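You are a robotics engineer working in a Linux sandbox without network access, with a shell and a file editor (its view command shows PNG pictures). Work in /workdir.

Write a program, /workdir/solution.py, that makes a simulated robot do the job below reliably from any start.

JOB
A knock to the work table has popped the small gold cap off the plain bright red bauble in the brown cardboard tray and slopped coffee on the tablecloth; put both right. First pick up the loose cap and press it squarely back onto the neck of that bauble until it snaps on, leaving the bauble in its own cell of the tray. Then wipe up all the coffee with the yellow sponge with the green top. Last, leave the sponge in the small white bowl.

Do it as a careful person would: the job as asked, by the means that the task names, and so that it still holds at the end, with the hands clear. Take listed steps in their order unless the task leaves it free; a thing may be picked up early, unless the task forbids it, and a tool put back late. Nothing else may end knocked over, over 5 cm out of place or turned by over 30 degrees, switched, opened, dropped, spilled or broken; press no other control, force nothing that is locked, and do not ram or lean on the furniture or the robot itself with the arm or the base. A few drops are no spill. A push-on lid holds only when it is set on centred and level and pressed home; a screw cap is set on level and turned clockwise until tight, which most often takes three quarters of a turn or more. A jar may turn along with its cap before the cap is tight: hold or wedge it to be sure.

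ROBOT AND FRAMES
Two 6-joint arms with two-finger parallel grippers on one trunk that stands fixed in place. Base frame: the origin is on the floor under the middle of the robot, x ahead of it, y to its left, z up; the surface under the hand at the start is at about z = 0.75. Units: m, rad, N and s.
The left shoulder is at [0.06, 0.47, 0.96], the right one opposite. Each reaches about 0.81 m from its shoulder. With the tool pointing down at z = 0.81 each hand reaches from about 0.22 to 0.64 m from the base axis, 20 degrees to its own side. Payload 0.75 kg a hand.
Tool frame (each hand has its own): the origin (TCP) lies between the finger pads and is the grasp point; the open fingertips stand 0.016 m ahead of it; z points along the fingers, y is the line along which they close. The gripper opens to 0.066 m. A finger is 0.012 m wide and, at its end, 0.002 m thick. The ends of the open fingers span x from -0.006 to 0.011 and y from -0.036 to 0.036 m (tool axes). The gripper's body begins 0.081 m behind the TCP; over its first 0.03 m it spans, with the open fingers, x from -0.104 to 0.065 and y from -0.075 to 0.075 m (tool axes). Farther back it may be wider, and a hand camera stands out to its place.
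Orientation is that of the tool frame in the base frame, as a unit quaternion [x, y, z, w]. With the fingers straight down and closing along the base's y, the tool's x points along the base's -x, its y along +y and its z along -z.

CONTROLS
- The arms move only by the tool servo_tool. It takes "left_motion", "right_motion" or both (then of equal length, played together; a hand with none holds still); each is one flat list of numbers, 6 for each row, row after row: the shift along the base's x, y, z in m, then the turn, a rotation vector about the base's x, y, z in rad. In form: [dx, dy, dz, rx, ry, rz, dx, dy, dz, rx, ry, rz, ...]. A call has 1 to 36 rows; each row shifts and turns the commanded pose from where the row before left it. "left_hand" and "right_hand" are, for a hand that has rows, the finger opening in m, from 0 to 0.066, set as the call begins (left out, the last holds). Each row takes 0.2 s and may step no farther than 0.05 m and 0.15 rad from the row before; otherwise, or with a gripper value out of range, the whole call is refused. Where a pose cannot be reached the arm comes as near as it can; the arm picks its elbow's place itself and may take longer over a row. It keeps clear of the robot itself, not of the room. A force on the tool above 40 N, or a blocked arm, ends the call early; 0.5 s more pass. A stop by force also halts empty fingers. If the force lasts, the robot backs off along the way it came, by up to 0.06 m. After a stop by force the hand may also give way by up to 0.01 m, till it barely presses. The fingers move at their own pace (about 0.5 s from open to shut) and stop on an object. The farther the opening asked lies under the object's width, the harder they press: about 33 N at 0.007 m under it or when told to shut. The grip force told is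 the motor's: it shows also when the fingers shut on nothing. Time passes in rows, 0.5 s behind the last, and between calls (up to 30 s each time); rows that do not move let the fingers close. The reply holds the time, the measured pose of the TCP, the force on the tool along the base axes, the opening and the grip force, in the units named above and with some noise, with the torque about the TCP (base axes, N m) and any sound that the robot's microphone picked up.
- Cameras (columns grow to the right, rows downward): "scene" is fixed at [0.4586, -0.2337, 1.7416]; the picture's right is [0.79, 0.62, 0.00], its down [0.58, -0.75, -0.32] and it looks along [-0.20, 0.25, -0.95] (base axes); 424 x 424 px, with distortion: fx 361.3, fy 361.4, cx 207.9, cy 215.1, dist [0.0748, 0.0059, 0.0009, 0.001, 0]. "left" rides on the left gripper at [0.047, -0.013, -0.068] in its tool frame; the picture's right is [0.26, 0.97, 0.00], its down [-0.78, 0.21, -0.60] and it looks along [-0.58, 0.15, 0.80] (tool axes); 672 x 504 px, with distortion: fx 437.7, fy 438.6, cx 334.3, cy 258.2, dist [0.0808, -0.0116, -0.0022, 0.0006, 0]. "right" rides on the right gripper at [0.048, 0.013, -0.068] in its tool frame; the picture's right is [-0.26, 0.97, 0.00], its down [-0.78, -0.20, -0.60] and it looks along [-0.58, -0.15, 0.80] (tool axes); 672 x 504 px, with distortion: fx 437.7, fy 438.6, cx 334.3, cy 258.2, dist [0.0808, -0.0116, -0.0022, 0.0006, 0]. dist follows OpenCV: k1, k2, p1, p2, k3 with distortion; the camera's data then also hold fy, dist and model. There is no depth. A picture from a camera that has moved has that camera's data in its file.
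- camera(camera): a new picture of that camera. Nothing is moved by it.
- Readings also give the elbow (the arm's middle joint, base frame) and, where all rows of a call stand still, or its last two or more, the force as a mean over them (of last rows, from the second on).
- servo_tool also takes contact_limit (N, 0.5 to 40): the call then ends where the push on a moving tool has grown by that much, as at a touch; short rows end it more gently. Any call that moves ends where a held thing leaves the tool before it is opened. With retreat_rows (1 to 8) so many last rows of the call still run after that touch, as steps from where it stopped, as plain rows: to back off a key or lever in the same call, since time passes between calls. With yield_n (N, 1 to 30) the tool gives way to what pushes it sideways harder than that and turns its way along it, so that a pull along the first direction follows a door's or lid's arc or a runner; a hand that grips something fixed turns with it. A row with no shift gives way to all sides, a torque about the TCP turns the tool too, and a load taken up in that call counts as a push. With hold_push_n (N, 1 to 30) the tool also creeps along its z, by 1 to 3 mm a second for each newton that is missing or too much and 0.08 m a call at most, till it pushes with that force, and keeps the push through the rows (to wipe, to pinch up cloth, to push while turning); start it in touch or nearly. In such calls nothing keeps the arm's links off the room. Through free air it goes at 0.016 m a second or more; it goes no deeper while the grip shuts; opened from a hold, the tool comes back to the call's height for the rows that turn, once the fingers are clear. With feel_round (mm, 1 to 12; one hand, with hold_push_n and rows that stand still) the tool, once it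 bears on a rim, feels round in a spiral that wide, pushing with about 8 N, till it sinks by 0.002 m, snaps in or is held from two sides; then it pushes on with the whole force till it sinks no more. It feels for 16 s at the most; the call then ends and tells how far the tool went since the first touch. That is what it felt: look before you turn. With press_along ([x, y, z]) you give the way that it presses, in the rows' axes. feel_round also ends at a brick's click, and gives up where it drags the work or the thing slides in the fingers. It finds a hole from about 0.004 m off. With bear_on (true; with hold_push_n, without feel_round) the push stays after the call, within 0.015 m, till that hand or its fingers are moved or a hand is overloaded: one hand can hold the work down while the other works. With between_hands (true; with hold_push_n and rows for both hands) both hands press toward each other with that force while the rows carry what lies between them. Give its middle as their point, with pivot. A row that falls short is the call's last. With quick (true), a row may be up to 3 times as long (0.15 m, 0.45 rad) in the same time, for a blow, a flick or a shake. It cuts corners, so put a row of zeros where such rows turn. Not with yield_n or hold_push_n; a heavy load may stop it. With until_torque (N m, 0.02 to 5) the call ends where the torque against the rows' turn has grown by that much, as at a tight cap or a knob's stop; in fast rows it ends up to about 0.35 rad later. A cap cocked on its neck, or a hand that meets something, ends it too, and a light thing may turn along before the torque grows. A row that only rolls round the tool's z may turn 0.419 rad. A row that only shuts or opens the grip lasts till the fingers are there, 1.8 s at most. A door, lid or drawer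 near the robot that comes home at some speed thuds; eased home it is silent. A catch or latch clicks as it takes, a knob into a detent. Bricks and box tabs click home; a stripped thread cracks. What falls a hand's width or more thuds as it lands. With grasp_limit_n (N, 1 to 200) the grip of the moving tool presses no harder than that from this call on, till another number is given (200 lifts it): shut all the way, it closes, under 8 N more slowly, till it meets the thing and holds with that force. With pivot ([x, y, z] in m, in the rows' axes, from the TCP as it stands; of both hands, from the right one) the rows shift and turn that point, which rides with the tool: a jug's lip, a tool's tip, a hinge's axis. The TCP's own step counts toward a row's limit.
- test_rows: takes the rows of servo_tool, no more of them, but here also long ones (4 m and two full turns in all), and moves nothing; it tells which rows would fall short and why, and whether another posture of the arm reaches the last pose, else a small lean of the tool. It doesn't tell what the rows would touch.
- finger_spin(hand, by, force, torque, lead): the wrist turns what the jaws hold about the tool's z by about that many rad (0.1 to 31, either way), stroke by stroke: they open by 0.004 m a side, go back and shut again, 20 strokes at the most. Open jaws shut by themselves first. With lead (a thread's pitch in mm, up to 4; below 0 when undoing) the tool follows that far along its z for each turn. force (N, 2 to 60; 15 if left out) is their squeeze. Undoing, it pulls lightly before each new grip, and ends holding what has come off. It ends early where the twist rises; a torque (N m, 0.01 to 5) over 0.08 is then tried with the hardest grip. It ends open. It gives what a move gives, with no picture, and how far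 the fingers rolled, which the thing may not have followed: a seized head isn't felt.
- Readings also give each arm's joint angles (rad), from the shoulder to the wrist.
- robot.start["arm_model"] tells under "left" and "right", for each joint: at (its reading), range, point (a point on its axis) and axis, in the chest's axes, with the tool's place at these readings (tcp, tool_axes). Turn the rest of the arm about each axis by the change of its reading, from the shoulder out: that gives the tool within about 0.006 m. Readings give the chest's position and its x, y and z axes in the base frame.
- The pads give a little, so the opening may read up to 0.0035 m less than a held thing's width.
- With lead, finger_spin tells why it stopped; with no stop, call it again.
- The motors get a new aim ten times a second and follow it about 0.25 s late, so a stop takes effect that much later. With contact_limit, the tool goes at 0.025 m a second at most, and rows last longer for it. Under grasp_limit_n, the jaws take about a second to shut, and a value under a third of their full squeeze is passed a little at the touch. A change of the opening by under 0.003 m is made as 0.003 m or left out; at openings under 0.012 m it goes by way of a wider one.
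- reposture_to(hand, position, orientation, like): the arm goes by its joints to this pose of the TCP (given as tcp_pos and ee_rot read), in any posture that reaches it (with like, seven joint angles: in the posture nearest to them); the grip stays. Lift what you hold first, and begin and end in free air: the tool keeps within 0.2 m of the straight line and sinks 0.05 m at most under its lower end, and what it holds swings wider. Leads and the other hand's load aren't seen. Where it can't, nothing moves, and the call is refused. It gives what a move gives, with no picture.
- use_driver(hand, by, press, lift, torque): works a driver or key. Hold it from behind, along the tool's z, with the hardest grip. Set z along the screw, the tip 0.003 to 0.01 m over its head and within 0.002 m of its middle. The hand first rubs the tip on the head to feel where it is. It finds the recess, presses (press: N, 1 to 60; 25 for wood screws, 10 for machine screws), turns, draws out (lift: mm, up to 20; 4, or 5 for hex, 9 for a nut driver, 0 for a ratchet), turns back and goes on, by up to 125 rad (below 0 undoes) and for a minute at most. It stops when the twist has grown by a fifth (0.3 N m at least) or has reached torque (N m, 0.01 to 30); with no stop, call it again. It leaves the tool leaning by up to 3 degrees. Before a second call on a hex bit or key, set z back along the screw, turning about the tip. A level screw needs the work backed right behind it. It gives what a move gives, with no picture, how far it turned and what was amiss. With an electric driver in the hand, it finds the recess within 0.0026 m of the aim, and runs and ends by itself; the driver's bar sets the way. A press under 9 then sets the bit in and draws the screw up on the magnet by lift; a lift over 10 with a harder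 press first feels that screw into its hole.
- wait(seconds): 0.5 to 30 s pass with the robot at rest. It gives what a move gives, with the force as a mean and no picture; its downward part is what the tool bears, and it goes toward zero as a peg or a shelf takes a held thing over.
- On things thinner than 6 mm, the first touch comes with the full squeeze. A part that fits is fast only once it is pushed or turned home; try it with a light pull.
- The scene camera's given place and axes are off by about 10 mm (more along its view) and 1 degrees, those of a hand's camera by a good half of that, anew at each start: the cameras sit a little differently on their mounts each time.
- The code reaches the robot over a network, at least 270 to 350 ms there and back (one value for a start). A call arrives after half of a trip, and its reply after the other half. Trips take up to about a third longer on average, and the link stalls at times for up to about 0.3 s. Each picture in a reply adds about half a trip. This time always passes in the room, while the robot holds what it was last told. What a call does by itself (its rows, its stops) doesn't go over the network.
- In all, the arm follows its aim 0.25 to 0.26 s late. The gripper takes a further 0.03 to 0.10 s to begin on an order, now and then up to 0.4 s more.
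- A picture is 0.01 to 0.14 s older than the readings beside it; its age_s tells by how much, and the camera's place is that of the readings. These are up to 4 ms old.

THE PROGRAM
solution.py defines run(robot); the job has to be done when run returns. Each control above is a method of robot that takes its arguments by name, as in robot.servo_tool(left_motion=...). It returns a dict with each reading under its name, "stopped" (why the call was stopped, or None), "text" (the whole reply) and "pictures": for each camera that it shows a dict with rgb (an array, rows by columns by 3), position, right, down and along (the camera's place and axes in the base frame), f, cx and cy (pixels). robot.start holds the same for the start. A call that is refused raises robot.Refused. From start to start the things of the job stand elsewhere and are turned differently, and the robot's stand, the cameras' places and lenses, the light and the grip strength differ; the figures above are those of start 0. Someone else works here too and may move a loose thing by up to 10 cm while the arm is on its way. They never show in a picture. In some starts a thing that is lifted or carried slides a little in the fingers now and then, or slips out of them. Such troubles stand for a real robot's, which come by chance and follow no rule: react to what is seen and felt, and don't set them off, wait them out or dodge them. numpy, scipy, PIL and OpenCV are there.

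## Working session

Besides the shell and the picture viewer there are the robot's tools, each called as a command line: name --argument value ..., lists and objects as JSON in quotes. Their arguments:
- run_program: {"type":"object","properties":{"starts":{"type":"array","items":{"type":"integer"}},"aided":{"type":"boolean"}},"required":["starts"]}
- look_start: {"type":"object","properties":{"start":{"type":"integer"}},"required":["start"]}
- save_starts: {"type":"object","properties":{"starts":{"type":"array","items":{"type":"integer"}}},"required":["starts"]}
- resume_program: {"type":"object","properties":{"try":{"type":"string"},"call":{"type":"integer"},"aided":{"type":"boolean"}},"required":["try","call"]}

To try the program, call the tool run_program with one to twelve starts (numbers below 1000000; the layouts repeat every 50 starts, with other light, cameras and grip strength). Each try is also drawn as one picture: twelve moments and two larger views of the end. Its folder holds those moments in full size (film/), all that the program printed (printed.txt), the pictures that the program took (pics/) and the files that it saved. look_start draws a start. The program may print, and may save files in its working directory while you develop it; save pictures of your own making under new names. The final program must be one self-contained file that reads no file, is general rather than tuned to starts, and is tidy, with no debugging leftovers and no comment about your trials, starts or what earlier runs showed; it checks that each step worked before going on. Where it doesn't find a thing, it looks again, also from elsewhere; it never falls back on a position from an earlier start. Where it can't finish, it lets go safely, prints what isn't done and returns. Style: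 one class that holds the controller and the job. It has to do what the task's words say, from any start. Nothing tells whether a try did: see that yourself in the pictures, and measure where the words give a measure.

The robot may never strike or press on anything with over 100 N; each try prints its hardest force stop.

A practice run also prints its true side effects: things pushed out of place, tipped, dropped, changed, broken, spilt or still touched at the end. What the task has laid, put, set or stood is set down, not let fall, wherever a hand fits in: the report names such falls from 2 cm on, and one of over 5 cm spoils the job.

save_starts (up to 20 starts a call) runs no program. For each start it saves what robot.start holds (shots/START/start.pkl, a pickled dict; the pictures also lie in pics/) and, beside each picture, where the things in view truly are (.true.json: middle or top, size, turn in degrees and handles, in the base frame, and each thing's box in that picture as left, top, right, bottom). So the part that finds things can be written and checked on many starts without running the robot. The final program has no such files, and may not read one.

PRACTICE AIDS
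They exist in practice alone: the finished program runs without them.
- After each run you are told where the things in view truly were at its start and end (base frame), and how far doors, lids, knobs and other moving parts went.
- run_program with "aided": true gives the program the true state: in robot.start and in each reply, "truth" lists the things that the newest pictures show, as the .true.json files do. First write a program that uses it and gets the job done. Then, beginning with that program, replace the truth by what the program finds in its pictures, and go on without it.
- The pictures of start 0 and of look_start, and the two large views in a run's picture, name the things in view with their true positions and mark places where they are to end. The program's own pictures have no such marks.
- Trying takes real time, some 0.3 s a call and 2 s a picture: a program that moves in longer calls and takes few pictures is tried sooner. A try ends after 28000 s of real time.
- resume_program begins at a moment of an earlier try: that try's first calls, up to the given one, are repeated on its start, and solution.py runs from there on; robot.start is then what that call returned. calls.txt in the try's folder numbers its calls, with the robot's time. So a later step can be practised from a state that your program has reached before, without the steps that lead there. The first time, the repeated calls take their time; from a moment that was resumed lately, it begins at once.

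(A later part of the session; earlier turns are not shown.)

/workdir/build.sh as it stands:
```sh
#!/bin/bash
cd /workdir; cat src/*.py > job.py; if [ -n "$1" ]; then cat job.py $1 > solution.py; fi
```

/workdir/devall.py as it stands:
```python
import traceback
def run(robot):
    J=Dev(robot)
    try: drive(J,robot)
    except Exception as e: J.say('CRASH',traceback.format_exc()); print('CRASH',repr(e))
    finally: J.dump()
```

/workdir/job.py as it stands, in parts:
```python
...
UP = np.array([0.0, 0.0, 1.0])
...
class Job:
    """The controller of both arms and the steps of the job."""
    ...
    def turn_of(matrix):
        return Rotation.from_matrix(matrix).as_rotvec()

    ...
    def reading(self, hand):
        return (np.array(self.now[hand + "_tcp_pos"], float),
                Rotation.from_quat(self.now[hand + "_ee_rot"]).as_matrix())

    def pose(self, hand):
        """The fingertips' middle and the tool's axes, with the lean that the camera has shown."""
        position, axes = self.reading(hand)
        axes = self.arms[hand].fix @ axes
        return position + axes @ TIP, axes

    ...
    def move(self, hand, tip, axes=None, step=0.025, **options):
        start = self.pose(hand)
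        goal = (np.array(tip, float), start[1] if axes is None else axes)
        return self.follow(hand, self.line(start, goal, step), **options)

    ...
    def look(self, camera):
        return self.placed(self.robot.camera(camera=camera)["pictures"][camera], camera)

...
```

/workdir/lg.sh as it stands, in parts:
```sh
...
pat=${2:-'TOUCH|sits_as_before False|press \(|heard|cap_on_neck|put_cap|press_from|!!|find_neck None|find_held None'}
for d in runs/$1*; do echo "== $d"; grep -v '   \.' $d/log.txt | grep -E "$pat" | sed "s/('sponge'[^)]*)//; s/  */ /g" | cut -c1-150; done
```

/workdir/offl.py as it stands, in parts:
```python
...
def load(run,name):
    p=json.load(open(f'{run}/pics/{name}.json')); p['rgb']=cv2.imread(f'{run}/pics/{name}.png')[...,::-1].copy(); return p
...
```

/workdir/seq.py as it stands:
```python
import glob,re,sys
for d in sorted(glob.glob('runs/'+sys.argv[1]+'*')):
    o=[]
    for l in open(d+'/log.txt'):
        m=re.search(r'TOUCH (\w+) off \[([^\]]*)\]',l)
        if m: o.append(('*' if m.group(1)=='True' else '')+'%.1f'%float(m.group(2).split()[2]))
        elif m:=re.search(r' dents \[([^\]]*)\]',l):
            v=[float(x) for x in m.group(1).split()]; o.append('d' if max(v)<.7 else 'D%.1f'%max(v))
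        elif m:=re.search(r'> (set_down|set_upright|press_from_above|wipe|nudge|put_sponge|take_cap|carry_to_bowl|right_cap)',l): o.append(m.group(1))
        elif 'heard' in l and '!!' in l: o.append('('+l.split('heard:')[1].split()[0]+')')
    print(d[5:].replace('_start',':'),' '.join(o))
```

```bash
cd /workdir; grep -v '   \.' runs/080_start301/log.txt | sed "s/('sponge'[^)]*)//; s/  */ /g" | grep -vE 'find_vertical|spot_|locate' | cut -c1-170 | head -90; grep '!!' runs/080_start301/log.txt | cut -c1-120 | head -20
```

```text
t115 look 0 scene 
t120 look 1 left [, ('bauble c', [0.279, 0.377, 0.762], 51, -61.0)]
t124 look 2 left [('plain ba', [0.324, 0.278, 0.786], 0, -90.0), , ('bauble c', [0.279, 0.377, 0.762], 51, -61.0)]
t124 > right_bare_neck ()
t126 look 3 left [('plain ba', [0.324, 0.278, 0.786], 0, -90.0), , ('bauble c', [0.279, 0.377, 0.762], 51, -61.0)]
t126 find_neck {axis=[-12.1 -9.8 999.9] share=0.6944}
t126 > take_cap (left)
t133 look 4 scene 
t138 look 5 left [('plain ba', [0.324, 0.278, 0.786], 0, -90.0), , ('bauble c', [0.279, 0.377, 0.762], 51, -61.0)]
t138 cap_on_cloth [282.8 375.2 750. ]
t142 look 6 left [('plain ba', [0.324, 0.278, 0.786], 0, -90.0), , ('bauble c', [0.279, 0.377, 0.762], 51, -61.0)]
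t142 cap_on_cloth [285.6 379.6 750. ]
t142 find_lie {cost=0.4319 tilt=0.9 way=[-866. -500. 0.] centre=[282.5 378. 758. ]}
t142 > right_cap (left {cost=0.4319 tilt=0.9 way=[-866. -500. 0.] centre=[282.5 378. 758. ]})
t155 look 7 left [('plain ba', [0.324, 0.278, 0.786], 0, -90.0), , ('bauble c', [0.279, 0.377, 0.762], 51, -61.0)]
t155 find_lie {cost=0.7063 tilt=0.9 way=[-866. -500. 0.] centre=[282.7 376.6 757.6]}
t180 > press (left [0. 0. 0.])
t182 press True
t183 !! stopped in row 1 (left hand): the force on the tool passed its limit at 52 N (the readings are from after the stop); the commanded pose is now the mea
t185 right_cap [296.4 386. 749.6]
t191 look 8 left [('plain ba', [0.324, 0.278, 0.786], 0, -90.0), , ('bauble c', [0.293, 0.404, 0.759], 0, -43.0)]
t195 look 9 left [('plain ba', [0.324, 0.278, 0.786], 0, -90.0), , ('bauble c', [0.293, 0.404, 0.759], 0, -43.0)]
t195 > right_bare_neck ()
t198 look 10 left [('plain ba', [0.324, 0.278, 0.786], 0, -90.0), , ('bauble c', [0.293, 0.404, 0.759], 0, -43.0)]
t198 find_neck {axis=[-16.2 -6.9 999.8] share=0.7222}
t198 > take_cap (left)
t204 look 11 left [('plain ba', [0.324, 0.278, 0.786], 0, -90.0), , ('bauble c', [0.293, 0.404, 0.759], 0, -43.0)]
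t204 cap_on_cloth [290.6 400.7 750. ]
t207 look 12 left [('plain ba', [0.324, 0.278, 0.786], 0, -90.0), , ('bauble c', [0.293, 0.404, 0.759], 0, -43.0)]
t207 cap_on_cloth [290.6 400.7 750. ]
t207 find_lie {cost=0.4086 tilt=0 way=[793.4 608.8 0. ] centre=[290.4 400.6 758. ]}
t225 look 13 left [('plain ba', [0.324, 0.278, 0.786], 0, -90.0), , ('bauble c', [0.293, 0.404, 0.759], 0, -44.0)]
t225 cap_on_cloth [291.1 400.4 750.2]
t241 take_cap [-2.2 0. 1.1]
t245 > set_cap_on ([-2.2 0. 1.1])
t248 look 14 left [('plain ba', [0.324, 0.278, 0.786], 0, -90.0), ]
t248 find_neck {axis=[-14.7 -2.9 999.9] share=0.625}
t248 sits_as_before True
t251 look 15 left [('plain ba', [0.324, 0.278, 0.786], 0, -90.0), , ('bauble c', [0.331, 0.275, 0.834], 1, -44.0)]
t251 find_held [-4. 0. 1.1]
t268 TOUCH False off [ 0.5 -0.8 0.5] aim [-1.6 0.1 35. ] held [-4. 0. 1.1] F [-6.7 4.6 10.6]
t273 look 16 left [('plain ba', [0.324, 0.278, 0.786], 0, -90.0), ]
t273 find_neck {axis=[ -0.7 -5.4 1000. ] share=0.5833}
t273 sits_as_before True
t276 look 17 left [('plain ba', [0.324, 0.278, 0.786], 0, -90.0), , ('bauble c', [0.325, 0.275, 0.834], 2, -43.0)]
t276 find_held [-4.4 0. 1.1]
t278 TOUCH False off [ 0.5 -0.3 0.2] aim [-1.1 0.1 35. ] held [-4.4 0. 1.1] F [-3.3 3.1 10.8]
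t283 look 18 left [('plain ba', [0.324, 0.278, 0.786], 1, -90.0), ]
t283 find_neck {axis=[ 5.7 2.7 1000. ] share=0.4583}
t283 sits_as_before True
t286 look 19 left [('plain ba', [0.324, 0.278, 0.786], 1, -90.0), , ('bauble c', [0.325, 0.276, 0.834], 3, -43.0)]
t286 find_held [-4.4 0. 1.1]
t299 TOUCH False off [-0.4 0.2 0.3] aim [-0.5 0.3 35. ] held [-4.4 0. 1.1] F [-9.4 5.7 10.9]
t304 look 20 left [('plain ba', [0.324, 0.278, 0.786], 1, -90.0), ]
t304 find_neck {axis=[ -6. 16.5 999.8] share=0.5}
t304 sits_as_before True
t307 look 21 left [('plain ba', [0.324, 0.278, 0.786], 1, -90.0), , ('bauble c', [0.324, 0.277, 0.834], 3, -43.0)]
t307 find_held [-4.4 0. 1.1]
t315 TOUCH False off [ 0.3 -0.6 -0. ] aim [-1.3 0.8 35. ] held [-4.4 0. 1.1] F [-5.9 3.8 12.3]
t320 look 22 left [('plain ba', [0.324, 0.279, 0.786], 2, -90.0), ]
t320 find_neck {axis=[ 2.3 17.2 999.8] share=0.4444}
t320 sits_as_before True
t323 look 23 left [('plain ba', [0.324, 0.279, 0.786], 2, -90.0), , ('bauble c', [0.323, 0.279, 0.833], 3, -43.0)]
t323 find_held [-4.4 0. 1.1]
t343 TOUCH False off [ 1. -0.5 0.1] aim [-1.4 0.9 35. ] held [-4.4 0. 1.1] F [-9.6 8.6 10.6]
t348 look 24 left [('plain ba', [0.324, 0.279, 0.786], 2, -90.0), ]
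t348 find_neck {axis=[ -8. 30.9 999.5] share=0.3611}
t348 sits_as_before True
t351 look 25 left [('plain ba', [0.324, 0.279, 0.786], 2, -90.0), , ('bauble c', [0.324, 0.278, 0.832], 3, -43.0)]
t351 find_held [-4.4 0. 1.1]
t360 TOUCH False off [ 0.4 -0.6 0.2] aim [-1.4 1.7 35. ] held [-4.4 0. 1.1] F [-9. 7.8 8.9]
t364 look 26 left [('plain ba', [0.324, 0.279, 0.786], 3, -90.0), ]
t364 find_neck {axis=[ 3.9 37. 999.3] share=0.4167}
t364 sits_as_before True
t367 look 27 left [('plain ba', [0.324, 0.279, 0.786], 3, -90.0), , ('bauble c', [0.325, 0.278, 0.833], 3, -43.0)]
t367 find_held [-4.4 0. 1.1]
t370 TOUCH False off [ 0.2 -0.2 0.2] aim [-1. 1.2 35. ] held [-4.4 0. 1.1] F [-3.3 -0.3 11.9]
t374 look 28 left [('plain ba', [0.324, 0.279, 0.786], 2, -90.0), ]
t374 find_neck {axis=[ 2.9 34.6 999.4] share=0.5278}
t374 sits_as_before True
t378 look 29 left [('plain ba', [0.324, 0.279, 0.786], 2, -90.0), , ('bauble c', [0.324, 0.278, 0.833], 3, -43.0)]
t378 find_held [-4.4 0. 1.1]
t386 TOUCH False off [ 0.6 0.4 -0.5] aim [-1. 1.4 35. ] held [-4.4 0. 1.1] F [-2.5 3.1 10.4]
t391 look 30 left [('plain ba', [0.325, 0.279, 0.786], 3, -90.0), ]
t391 find_neck {axis=[ 14. 41.5 999. ] share=0.4583}
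t391 sits_as_before False
t391 > set_down (left [223.9 274.9 783.8])
t400 > press (left [0. 0. 0.])
t401 press True
t406 set_down [372. 364. 750.]
t183 !! stopped in row 1 (left hand): the force on the tool passed its limit at 52 N (the readings are from after the st
t696 !! stopped in row 2 (left hand): the held thing left the tool; the commanded pose is now the measured one
t1166 !! stopped in row 4 (left hand): the force on the tool passed its limit at 40 N (the readings are from after the s
t1193 !! stopped in row 4 (left hand): the force on the tool passed its limit at 42 N (the readings are from after the s
```

View /workdir/runs/080_start301/film.png

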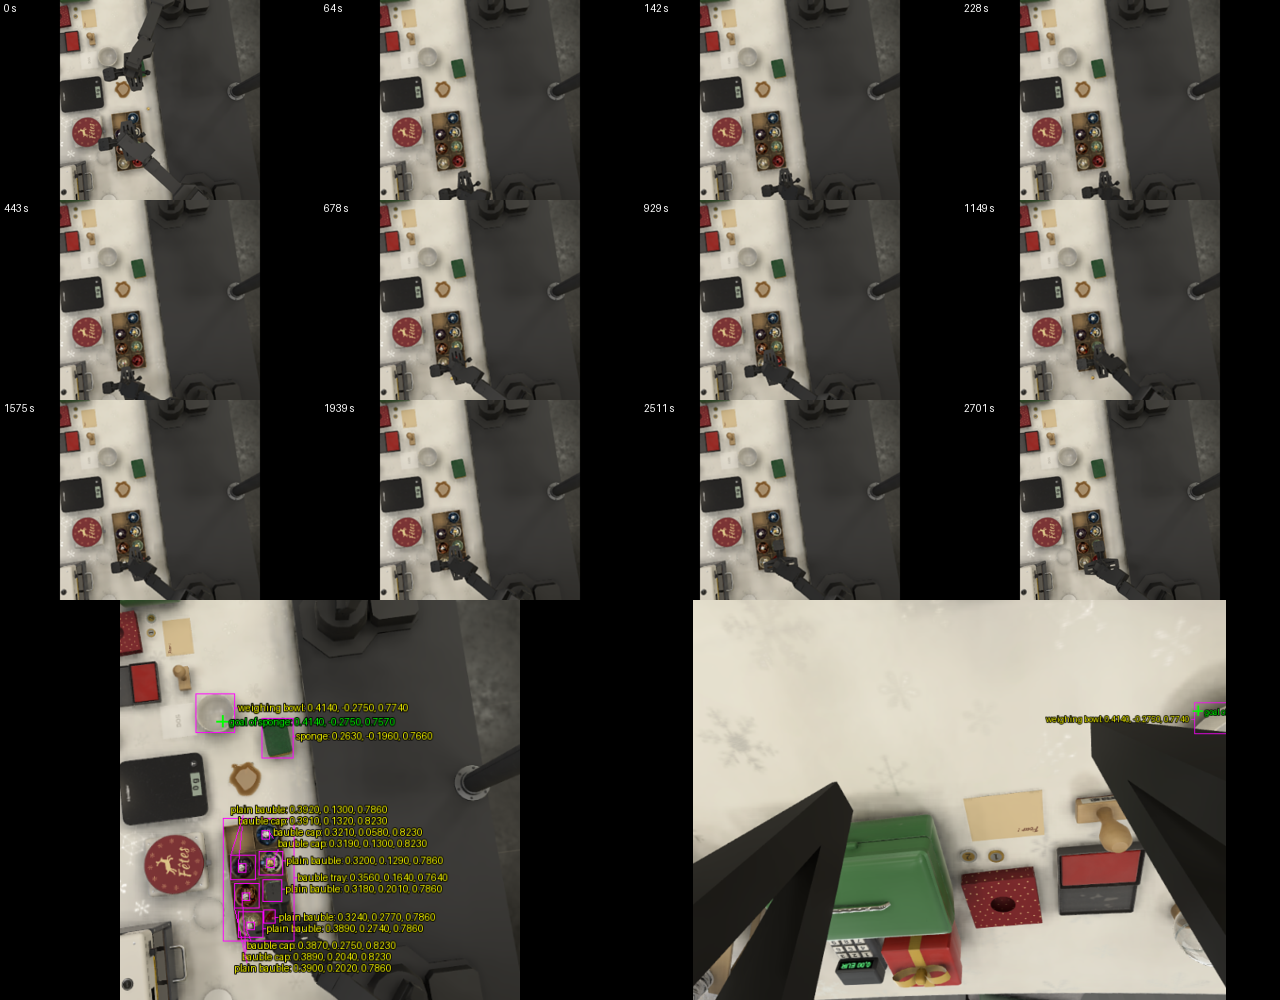

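```bash
cd /workdir; ls -d runs/*start301 runs/*start320 runs/*start251 runs/*start351 runs/*start201 2>/dev/null; for d in runs/*start301 runs/*start320; do n=$(basename $d); [ -f $d/log.txt ] && python seq.py $n | cut -c1-200; done; grep -E 'take_cap \[|TOUCH' runs/076*/log.txt | cut -c1-170; ls runs/076_start320 runs/079_start300
```

```text
runs/053_start301
runs/058_start320
runs/059_start320
runs/061_start320
runs/064_start320
runs/067_start351
runs/070_start301
runs/076_start320
runs/080_start301
runs/081_start320
053:301 take_cap -0.8 -0.6 -1.0 *-3.7 (snap) d D1.7 d d wipe carry_to_bowl put_sponge
070:301 take_cap
080:301 take_cap right_cap take_cap 0.5 0.2 0.3 -0.0 0.1 0.2 0.2 -0.5 set_down set_upright take_cap -0.7 -0.9 -0.7 -0.7 -0.8 -0.8 -1.3 -0.9 -0.9 -0.7 -0.9 -0.6 set_down set_upright set_upright set_upr
059:320 set_down
061:320 take_cap *-3.4 press_from_above (snap)
064:320 (thud) set_down
076:320 take_cap -0.3 *-3.1 (snap) d d wipe carry_to_bowl put_sponge
081:320 take_cap right_cap (crack) take_cap right_cap set_upright set_upright take_cap right_cap set_upright set_upright set_upright set_upright take_cap *-3.2 set_upright set_upright take_cap right_c
runs/076_start320/log.txt:t63 take_cap [0.1 0.  1.2]
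runs/076_start320/log.txt:t92 TOUCH False off [-0.7 -1.2 -0.3] aim [-0.9  0.2 35. ] held [-0.8  0.   1.2] F [-6.4  4.6  9.1]
runs/076_start320/log.txt:t108 TOUCH True off [-1.   0.6 -3.1] aim [-1.   0.2 35. ] held [-0.8  0.   1.2] F [-3.2  2.9  4.6]
runs/076_start355/log.txt:t65 take_cap [-1.8 -0.  -1.2]
runs/076_start355/log.txt:t82 TOUCH False off [ 0.2 -1.4  2.6] aim [-0.9  0.4 35. ] held [-0.9  0.  -1.2] F [-0.1  0.5 11.9]
runs/076_start355/log.txt:t139 take_cap [-0.   0.   1.2]
runs/076_start355/log.txt:t150 TOUCH False off [ 1.4 -0.2  0.8] aim [-0.7  0.5 35. ] held [-0.8  0.   1.2] F [-4.6  2.2  9.8]
runs/076_start355/log.txt:t170 TOUCH True off [-0.9  0.6 -2.5] aim [-0.2  0.2 35. ] held [-0.8  0.   1.2] F [-7.5  3.9  4.6]
runs/076_start356/log.txt:t58 take_cap [-0.1 -0.   1.1]
runs/076_start356/log.txt:t82 TOUCH True off [-1.   1.2 -2.8] aim [-1.1  0.2 35. ] held [-1.1 -0.   1.1] F [-9.1  4.1  6.4]
runs/076_start363/log.txt:t69 take_cap [1.  0.  3.3]
runs/076_start363/log.txt:t100 TOUCH True off [-0.5  0.2 -3.1] aim [-0.8  0.2 35. ] held [-0.4  0.   3.3] F [-0.9 -0.3  8. ]
runs/076_start368/log.txt:t65 take_cap [0.2 0.  1.1]
runs/076_start368/log.txt:t92 TOUCH True off [-0.1  0.5 -3.1] aim [-1.4  0.  35. ] held [-1.   0.   1.1] F [ 0.  -0.4  7.2]
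runs/076_start369/log.txt:t62 take_cap [-0.8 -0.   1.4]
runs/076_start369/log.txt:t92 TOUCH False off [-0.2 -0.7  0.1] aim [-1.1  0.2 35. ] held [-1.6 -0.   1.4] F [-5.2  3.6 10.3]
runs/076_start369/log.txt:t110 TOUCH True off [-0.2  1.2 -3.7] aim [-0.9 -0.3 35. ] held [-1.6 -0.   1.4] F [-7.7  4.6  7.3]
runs/076_start320:
calls.txt
film.png
log.txt
printed.txt
solution.py
views.pkl

runs/079_start300:
calls.txt
film.png
log.txt
printed.txt
solution.py
views.pkl
```

```bash
cd /workdir; grep -E 'take_cap \[|TOUCH|set_upright|find_held' runs/080_start301/log.txt | awk '/take_cap/{n=0} {n++; if(n<6) print}' | cut -c1-150; sed -n '/^t207 find_lie/,/^t268 TOUCH/p' runs/080_start301/log.txt | sed "s/('sponge'[^)]*)//; s/  */ /g" | cut -c1-150
```

```text
t241 take_cap [-2.2  0.   1.1]
t251 find_held [-4.   0.   1.1]
t268 TOUCH False off [ 0.5 -0.8  0.5] aim [-1.6  0.1 35. ] held [-4.   0.   1.1] F [-6.7  4.6 10.6]
t276 find_held [-4.4  0.   1.1]
t278 TOUCH False off [ 0.5 -0.3  0.2] aim [-1.1  0.1 35. ] held [-4.4  0.   1.1] F [-3.3  3.1 10.8]
t470 take_cap [-0.6  0.   1.4]
t480 find_held [-1.8  0.   1.4]
t484 TOUCH False off [ 0.1  0.1 -0.7] aim [-0.5  0.6 35. ] held [-1.8  0.   1.4] F [-7.1  6.8 11.5]
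t492 find_held [-2.1  0.   1.4]
t511 TOUCH False off [ 0.3 -0.2 -0.9] aim [ 0.4  0.2 35. ] held [-2.1  0.   1.4] F [-11.1   7.3   9.2]
t800 take_cap [-0.1  0.   1. ]
t809 find_held [-1.3  0.   1. ]
t826 TOUCH False off [ 0.2 -0.3 -0.3] aim [-0.5 -0.4 35. ] held [-1.3  0.   1. ] F [-9.4  7.3 11.4]
t834 find_held [-1.6  0.   1. ]
t845 TOUCH False off [-0.2  0.3 -0.1] aim [-0.3 -0.1 35. ] held [-1.6  0.   1. ] F [-6.7  4.1 11.9]
t1045 take_cap [-0.3  0.   1.5]
t1054 find_held [-5.8  0.   1.5]
t1074 TOUCH False off [ 2.9 -2.8  4.2] aim [ 1.  -1.  34.9] held [-5.8  0.   1.5] F [-7.9  4.9 23.4]
t1103 > set_upright ([-267.2   75.4  960.7] 0.0325)
t1128 > set_upright ([-176.1  -94.2  979.8] 0.0325)
t1249 take_cap [-1.8  0.   0.4]
t1258 find_held [-5.2  0.   0.4]
t1265 TOUCH False off [ 0.1 -0.8  0.9] aim [ 2.6  2.2 34.8] held [-5.2  0.   0.4] F [-2.2  2.  16.3]
t1273 find_held [-3.8  0.   0.4]
t1288 TOUCH False off [-0.2 -0.5  0.8] aim [-1.3  1.3 35. ] held [-3.8  0.   0.4] F [-1.7  0.5 13.4]
t1532 take_cap [-3.4  0.   0.5]
t1541 find_held [-4.7  0.   0.5]
t1548 TOUCH False off [ 0.9 -0.6 -0.1] aim [-1.1 -0.6 35. ] held [-4.7  0.   0.5] F [-3.6  3.5 11.5]
t1556 find_held [-4.9  0.   0.5]
t1575 TOUCH False off [-0.4 -0.1  0.1] aim [-1.5  0.1 35. ] held [-4.9  0.   0.5] F [ 0.6 -0.7 10.1]
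t1822 take_cap [-1.5  0.   1.3]
t1832 find_held [-2.8  0.   1.3]
t1846 TOUCH False off [-1.3 -0.2  0.3] aim [-1.2  0.6 35. ] held [-2.8  0.   1.3] F [-4.6  3.8 10. ]
t1854 find_held [-2.8  0.   1.3]
t1859 TOUCH False off [-0.5  0.1  0.6] aim [-0.9  0.2 35. ] held [-2.8  0.   1.3] F [-0.6  1.3 11.4]
t2116 take_cap [-1.   0.   1.8]
t2125 find_held [-2.3  0.   1.8]
t2138 TOUCH False off [ 0.3 -0.5  0.4] aim [-2.5 -0.1 35. ] held [-2.3  0.   1.8] F [-8.4  8.4  9.3]
t2146 find_held [-2.6  0.   1.8]
t2150 TOUCH False off [0.1 0.4 0.4] aim [-1.9  0.6 35. ] held [-2.6  0.   1.8] F [-1.2  2.3 11.8]
t2298 take_cap [-1.9  0.   1.2]
t2308 find_held [-3.9  0.   1.2]
t2323 TOUCH False off [-0.4  0.4  0.5] aim [ 0.3  1.1 35. ] held [-3.9  0.   1.2] F [-0.5  1.3 11. ]
t2331 find_held [-3.9  0.   1.2]
t2335 TOUCH False off [-0.5  0.6 -0.1] aim [ 0.3 -0.2 35. ] held [-3.9  0.   1.2] F [-2.4  2.8 11.5]
t207 find_lie {cost=0.4086 tilt=0 way=[793.4 608.8 0. ] centre=[290.4 400.6 758. ]}
t210 . l [289.7 397.6 776.2] F [ 1.7 -0.1 -1.3] w 38.9 g 0 q [ 17 6 145 1 28 16] 
t212 . l [288.7 397.1 775.2] F [ 2.2 -1.2 -2.7] w 38.9 g 0 q [ 17 6 145 1 28 17] 
t215 . l [290.1 396.8 775.3] F [-3. 2.7 -1.2] w 38.9 g 0 q [ 17 6 145 1 28 16] 
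t217 . l [289.5 397.1 775.2] F [-0.2 1.7 0.3] w 38.9 g 0 q [ 17 6 145 1 28 17] 
t219 . l [288.7 396.8 758.8] F [1.6 1.2 0.8] w 38.9 g 0 q [ 17 10 145 1 24 16] 
t221 . l [280.9 394.6 750.2] F [-1.1 1.2 17.7] w 39.0 g 0 q [ 17 12 145 4 23 12] 
t223 . l [283.7 389.8 755.8] F [-0.5 0.5 -4.3] w 38.9 g 0 q [ 17 10 145 6 24 10] 
t225 . l [288.3 397. 760.3] F [-2.6 1.7 -3. ] w 38.9 g 0 q [ 17 10 145 1 24 16] 
t225 look 13 left [('plain ba', [0.324, 0.278, 0.786], 0, -90.0), , ('bauble c', [0.293, 0.404, 0.759], 0, -44.0)]
t225 cap_on_cloth [291.1 400.4 750.2]
t228 . l [290.4 394.5 752.7] F [-1.1 0.5 -1.5] w 38.9 g 0 q [ 17 11 145 2 22 15] 
t230 . l [289. 396. 751.9] F [2. 0.5 0.5] w 38.9 g 0 q [ 17 12 145 1 22 15] 
t232 . l [290.3 394.8 752. ] F [ 2.8 0.6 -3.1] w 38.9 g 0 q [ 17 11 145 2 22 15] 
t234 . l [289.8 395.2 752.3] F [ 1.7 1. -0.2] w 38.9 g 0 q [ 17 11 145 2 22 15] 
t236 . l [289.3 394.7 752.4] F [-0.5 -0.3 -4.5] w 38.9 g 0 q [ 17 11 145 2 22 15] 
t239 . l [288.5 395.2 752.2] F [ 3.1 -1.4 -1.1] w 38.9 g 0 q [ 17 11 145 2 22 15] 
t241 . l [288.8 395.4 752.4] F [-1.7 1.6 0.3] w 14.5 g 33 q [ 17 11 145 2 22 15] 
t241 take_cap [-2.2 0. 1.1]
t245 . l [340.4 400.6 874.3] F [-4.4 2.4 -4.5] w 14.5 g 33 q [ 14 -3 128 -1 54 16] 
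t245 > set_cap_on ([-2.2 0. 1.1])
t248 . l [332. 272.4 859.7] F [-4.3 3.1 -3.8] w 14.5 g 32 q [ 36 6 120 0 53 36] 
t248 look 14 left [('plain ba', [0.324, 0.278, 0.786], 0, -90.0), ]
t248 find_neck {axis=[-14.7 -2.9 999.9] share=0.625}
t248 sits_as_before True
t251 . l [325.2 271.6 826.9] F [ 1.6 -0.7 1.6] w 14.5 g 33 q [ 37 9 124 -1 45 37] 
t251 look 15 left [('plain ba', [0.324, 0.278, 0.786], 0, -90.0), , ('bauble c', [0.331, 0.275, 0.834], 1, -44.0)]
t251 find_held [-4. 0. 1.1]
t254 . l [317.3 272.9 822.5] F [-0.3 -0.1 -2.4] w 14.5 g 33 q [ 37 9 125 -1 45 38] 
t256 . l [318.6 272.2 822.9] F [-1.2 2.2 -4. ] w 14.5 g 33 q [ 37 9 124 -1 45 37] 
t258 . l [318.7 272.2 823.1] F [ 3.3 -1.7 -0.4] w 14.5 g 33 q [ 37 9 124 -1 45 37] 
t260 . l [318.6 272.3 823.1] F [ 1.7 -0.9 -2.9] w 14.5 g 33 q [ 37 9 124 -1 45 38] 
t262 . l [318.5 272.3 823.1] F [ 1.7 -0.6 -3.4] w 14.5 g 33 q [ 37 9 124 -1 45 38] 
t264 . l [318.4 272.4 823.2] F [ 2.2 -1. -2.8] w 14.5 g 33 q [ 37 9 124 -1 45 38] 
t266 . l [318.5 272.4 823.4] F [-2.4 1.4 -3.4] w 14.5 g 33 q [ 37 9 124 -1 45 39] 
t268 . l [317.8 272.8 820.3] F [-6.7 4.6 10.6] w 14.5 g 33 q [ 37 10 124 -1 45 38] 
t268 TOUCH False off [ 0.5 -0.8 0.5] aim [-1.6 0.1 35. ] held [-4. 0. 1.1] F [-6.7 4.6 10.6]
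```

```bash
cd /workdir
sed -n 38,45p runs/070_start301/calls.txt | cut -c1-120; cat > devq.py <<'E'
def drive(J,robot):
    for i in range(2):
        J.move('left',J.pose('left')[0]+.03*UP); v=J.look('left'); p,a=J.reading('left')
        print((v.tcp-p)@a*1e3, J.turn_of(v.read_tool@a.T)*1e3)
    print(J.arms['left'].given_mount[1]*1e3)
E
cat devbase.py devall.py devq.py > dev.py; ./build.sh dev.py; python - <<'E'
import pickle,numpy as np
from job import *
s=pickle.load(open('shots/1/start.pkl','rb'))
class R: start=s
J=Job(R); print(J.arms['left'].given_mount[1]*1e3)
E
```

```text
38 92.6 s camera
39 100.9 s servo_tool
40 102.0 s servo_tool
41 102.3 s camera
[ 48.14619841 -12.91725199 -68.14960147]
```

resume_program --try "070_start301" --call 41

```text
start 301: the program ran to its end; ended at 109 s after 5 calls; force stops 0; side effects: plain bauble/cap tipped; sponge was laid on the spill, not wiped over it; picture: runs/082_start301/film.png
truly, at the start (base frame, m): plain bauble middle [0.324, 0.278, 0.786], turned -90.0 degrees; sponge middle [0.263, -0.196, 0.766]; weighing bowl middle [0.414, -0.275, 0.774], turned -98.0 degrees; bauble cap middle [0.324, 0.134, 0.823], turned -90.0 degrees; bauble cap middle [0.324, 0.206, 0.823], turned -90.0 degrees; bauble cap middle [0.396, 0.134, 0.823], turned -90.0 degrees; bauble cap middle [0.396, 0.206, 0.823], turned -90.0 degrees; bauble cap middle [0.324, 0.062, 0.823], turned -90.0 degrees; plain bauble middle [0.324, 0.134, 0.786], turned -90.0 degrees; plain bauble middle [0.324, 0.206, 0.786], turned -90.0 degrees; bauble cap middle [0.396, 0.278, 0.823], turned -90.0 degrees; plain bauble middle [0.396, 0.134, 0.786], turned -90.0 degrees; plain bauble middle [0.396, 0.206, 0.786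], turned -90.0 degrees; plain bauble middle [0.324, 0.062, 0.786], turned -90.0 degrees; bauble tray middle [0.36, 0.17, 0.764], turned -90.0 degrees; plain bauble middle [0.396, 0.278, 0.786], turned -90.0 degrees
truly, at the end (base frame, m): plain bauble middle [0.324, 0.278, 0.786], turned -90.0 degrees; sponge middle [0.263, -0.196, 0.766]; weighing bowl middle [0.414, -0.275, 0.774], turned -98.0 degrees; bauble cap middle [0.279, 0.377, 0.762], turned -61.0 degrees; bauble cap middle [0.396, 0.278, 0.823], turned -90.0 degrees; plain bauble middle [0.396, 0.278, 0.786], turned -90.0 degrees; bauble cap middle [0.324, 0.206, 0.823], turned -90.0 degrees; plain bauble middle [0.324, 0.206, 0.786], turned -90.0 degrees; bauble cap middle [0.396, 0.206, 0.823], turned -90.0 degrees; plain bauble middle [0.396, 0.206, 0.786], turned -90.0 degrees; bauble tray middle [0.36, 0.17, 0.764], turned -90.0 degrees; bauble cap middle [0.324, 0.134, 0.823], turned -90.0 degrees; white print blank middle [0.495, 0.46, 0.751], turned -90.0 degrees; plain bauble middle [0.324, 0.134, 0.786], turned -90.0 degrees; bauble cap middle [0.396, 0.134, 0.823], turned -90.0 degrees; clear acrylic blank middle [0.495, 0.235, 0.751], turned -90.0 degrees
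truly, parts that move: kitchen scale tare button slides from 0 (shut) to 2 (open) mm: -0 at the start, -0 to -0 on the way, -0 at the end; engraver switch slides from 0 (shut) to 14 (open) mm: 0 at the start, 0 to 0 on the way, 0 at the end; start key slides from 0 (shut) to 2 (open) mm: -0 at the start, -0 to -0 on the way, -0 at the end; cash box lid turns from 0 (shut) to 105 (open) degrees: -0 at the start, -0 to -0 on the way, -0 at the end; turntable switch slides from 0 (shut) to 14 (open) mm: 0 at the start, 0 to 0 on the way, 0 at the end
[0.1 0.2 0.3] [ 0.2  1.9 -2.9]
[0.  0.4 0.2] [ 0.7 -0.  -0.6]
[ 46.7 -13.1 -68. ]
```

```bash
cd /workdir; python - <<'E'
import json,glob
o=[]
for s in range(50):
    ys=set()
    for f in glob.glob(f'shots/{s}/pics/*.true.json'):
        T=json.load(open(f)); T=T if isinstance(T,list) else T.get('things',T)
        for t in T:
            if 'cap' in t['name'] and t['centre'][2]<.8: ys.add(t.get('yaw'))
    o.append((s,ys))
print(o)
E
grep -E "look|find_lie|take_cap|TOUCH" runs/079_start300/log.txt | sed "s/('sponge'[^)]*)//; s/  */ /g" | cut -c1-150 | tail -14;  grep -E "take_cap \[|TOUCH|find_held" runs/053_start301/log.txt | cut -c1-150
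```

```text
[(0, set()), (1, set()), (2, {-90.0}), (3, {-90.0}), (4, {-90.0}), (5, {-90.0}), (6, {-90.0}), (7, {-90.0}), (8, {-90.0}), (9, set()), (10, {-90.0}), (11, {-90.0}), (12, {-90.0}), (13, {-90.0}), (14, set()), (15, set()), (16, set()), (17, {-90.0}), (18, {-90.0}), (19, {-90.0}), (20, set()), (21, set()), (22, {-90.0}), (23, {-90.0}), (24, set()), (25, {-90.0}), (26, {-90.0}), (27, set()), (28, set()), (29, {-90.0}), (30, {-90.0}), (31, {-90.0}), (32, {-90.0}), (33, set()), (34, {-90.0}), (35, {-90.0}), (36, {-90.0}), (37, set()), (38, {-90.0}), (39, {-90.0}), (40, {-90.0}), (41, {-90.0}), (42, {-90.0}), (43, {-90.0}), (44, {-90.0}), (45, set()), (46, {-90.0}), (47, {-90.0}), (48, {-90.0}), (49, {-90.0})]
t202 > take_cap (left)
t208 look 11 left [('plain ba', [0.424, 0.328, 0.786], 0, -90.0), , ('bauble c', [0.417, 0.467, 0.759], 0, -89.0)]
t212 look 12 left [('plain ba', [0.424, 0.328, 0.786], 0, -90.0), , ('bauble c', [0.417, 0.467, 0.759], 0, -89.0)]
t212 find_lie {cost=0.4903 tilt=0 way=[1000. 0. 0.] centre=[414.7 466. 758. ]}
t223 look 13 left [('plain ba', [0.424, 0.328, 0.786], 0, -90.0), , ('bauble c', [0.417, 0.467, 0.759], 0, -89.0)]
t232 take_cap [-0.2 -0. 0.6]
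t239 look 14 left [('plain ba', [0.424, 0.328, 0.786], 0, -90.0), ]
t242 look 15 left [('plain ba', [0.424, 0.328, 0.786], 0, -90.0), , ('bauble c', [0.427, 0.328, 0.834], 0, -89.0)]
t261 TOUCH False off [ 0.7 -0.1 0.4] aim [-1.1 0.2 35. ] held [-1.4 -0. 0.6] F [-0.4 0. 10.5]
t266 look 16 left [('plain ba', [0.424, 0.328, 0.786], 1, -90.0), ]
t269 look 17 left [('plain ba', [0.424, 0.328, 0.786], 1, -90.0), , ('bauble c', [0.424, 0.327, 0.833], 0, -89.0)]
t282 TOUCH True off [-1. 0.3 -3.6] aim [-0.6 -0.1 35. ] held [-1.7 -0. 0.6] F [-11.4 4.6 4.7]
t294 look 18 left [('plain ba', [0.424, 0.328, 0.786], 1, -90.0), , ('bauble c', [0.423, 0.328, 0.823], 1, -90.0)]
t296 look 19 left [('plain ba', [0.424, 0.328, 0.786], 1, -90.0), , ('bauble c', [0.423, 0.328, 0.823], 1, -90.0)]
t42 take_cap [ 0.2 -0.   1.9]
t57 find_held [-0.4 -0.   1.9]
t76 TOUCH False off [ 0.1  0.4 -0.8] aim [-0.7 -0.2 35. ] held [-0.4 -0.   1.9] F [-4.3  5.2 10.7]
t84 find_held [-0.4 -0.   1.9]
t93 TOUCH False off [ 0.   0.1 -0.6] aim [-0.6 -0.  35. ] held [-0.4 -0.   1.9] F [-3.5  1.9 10.4]
t102 find_held [-0.5 -0.   1.9]
t112 TOUCH False off [ 0.3  0.5 -1. ] aim [-0.8 -0.1 35. ] held [-0.5 -0.   1.9] F [-7.9  5.5 11.3]
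t120 find_held [-0.5 -0.   1.9]
t123 TOUCH True off [-1.6  0.6 -3.7] aim [ 0.8  0.5 35. ] held [-0.5 -0.   1.9] F [-1.9  1.4  6.9]
```

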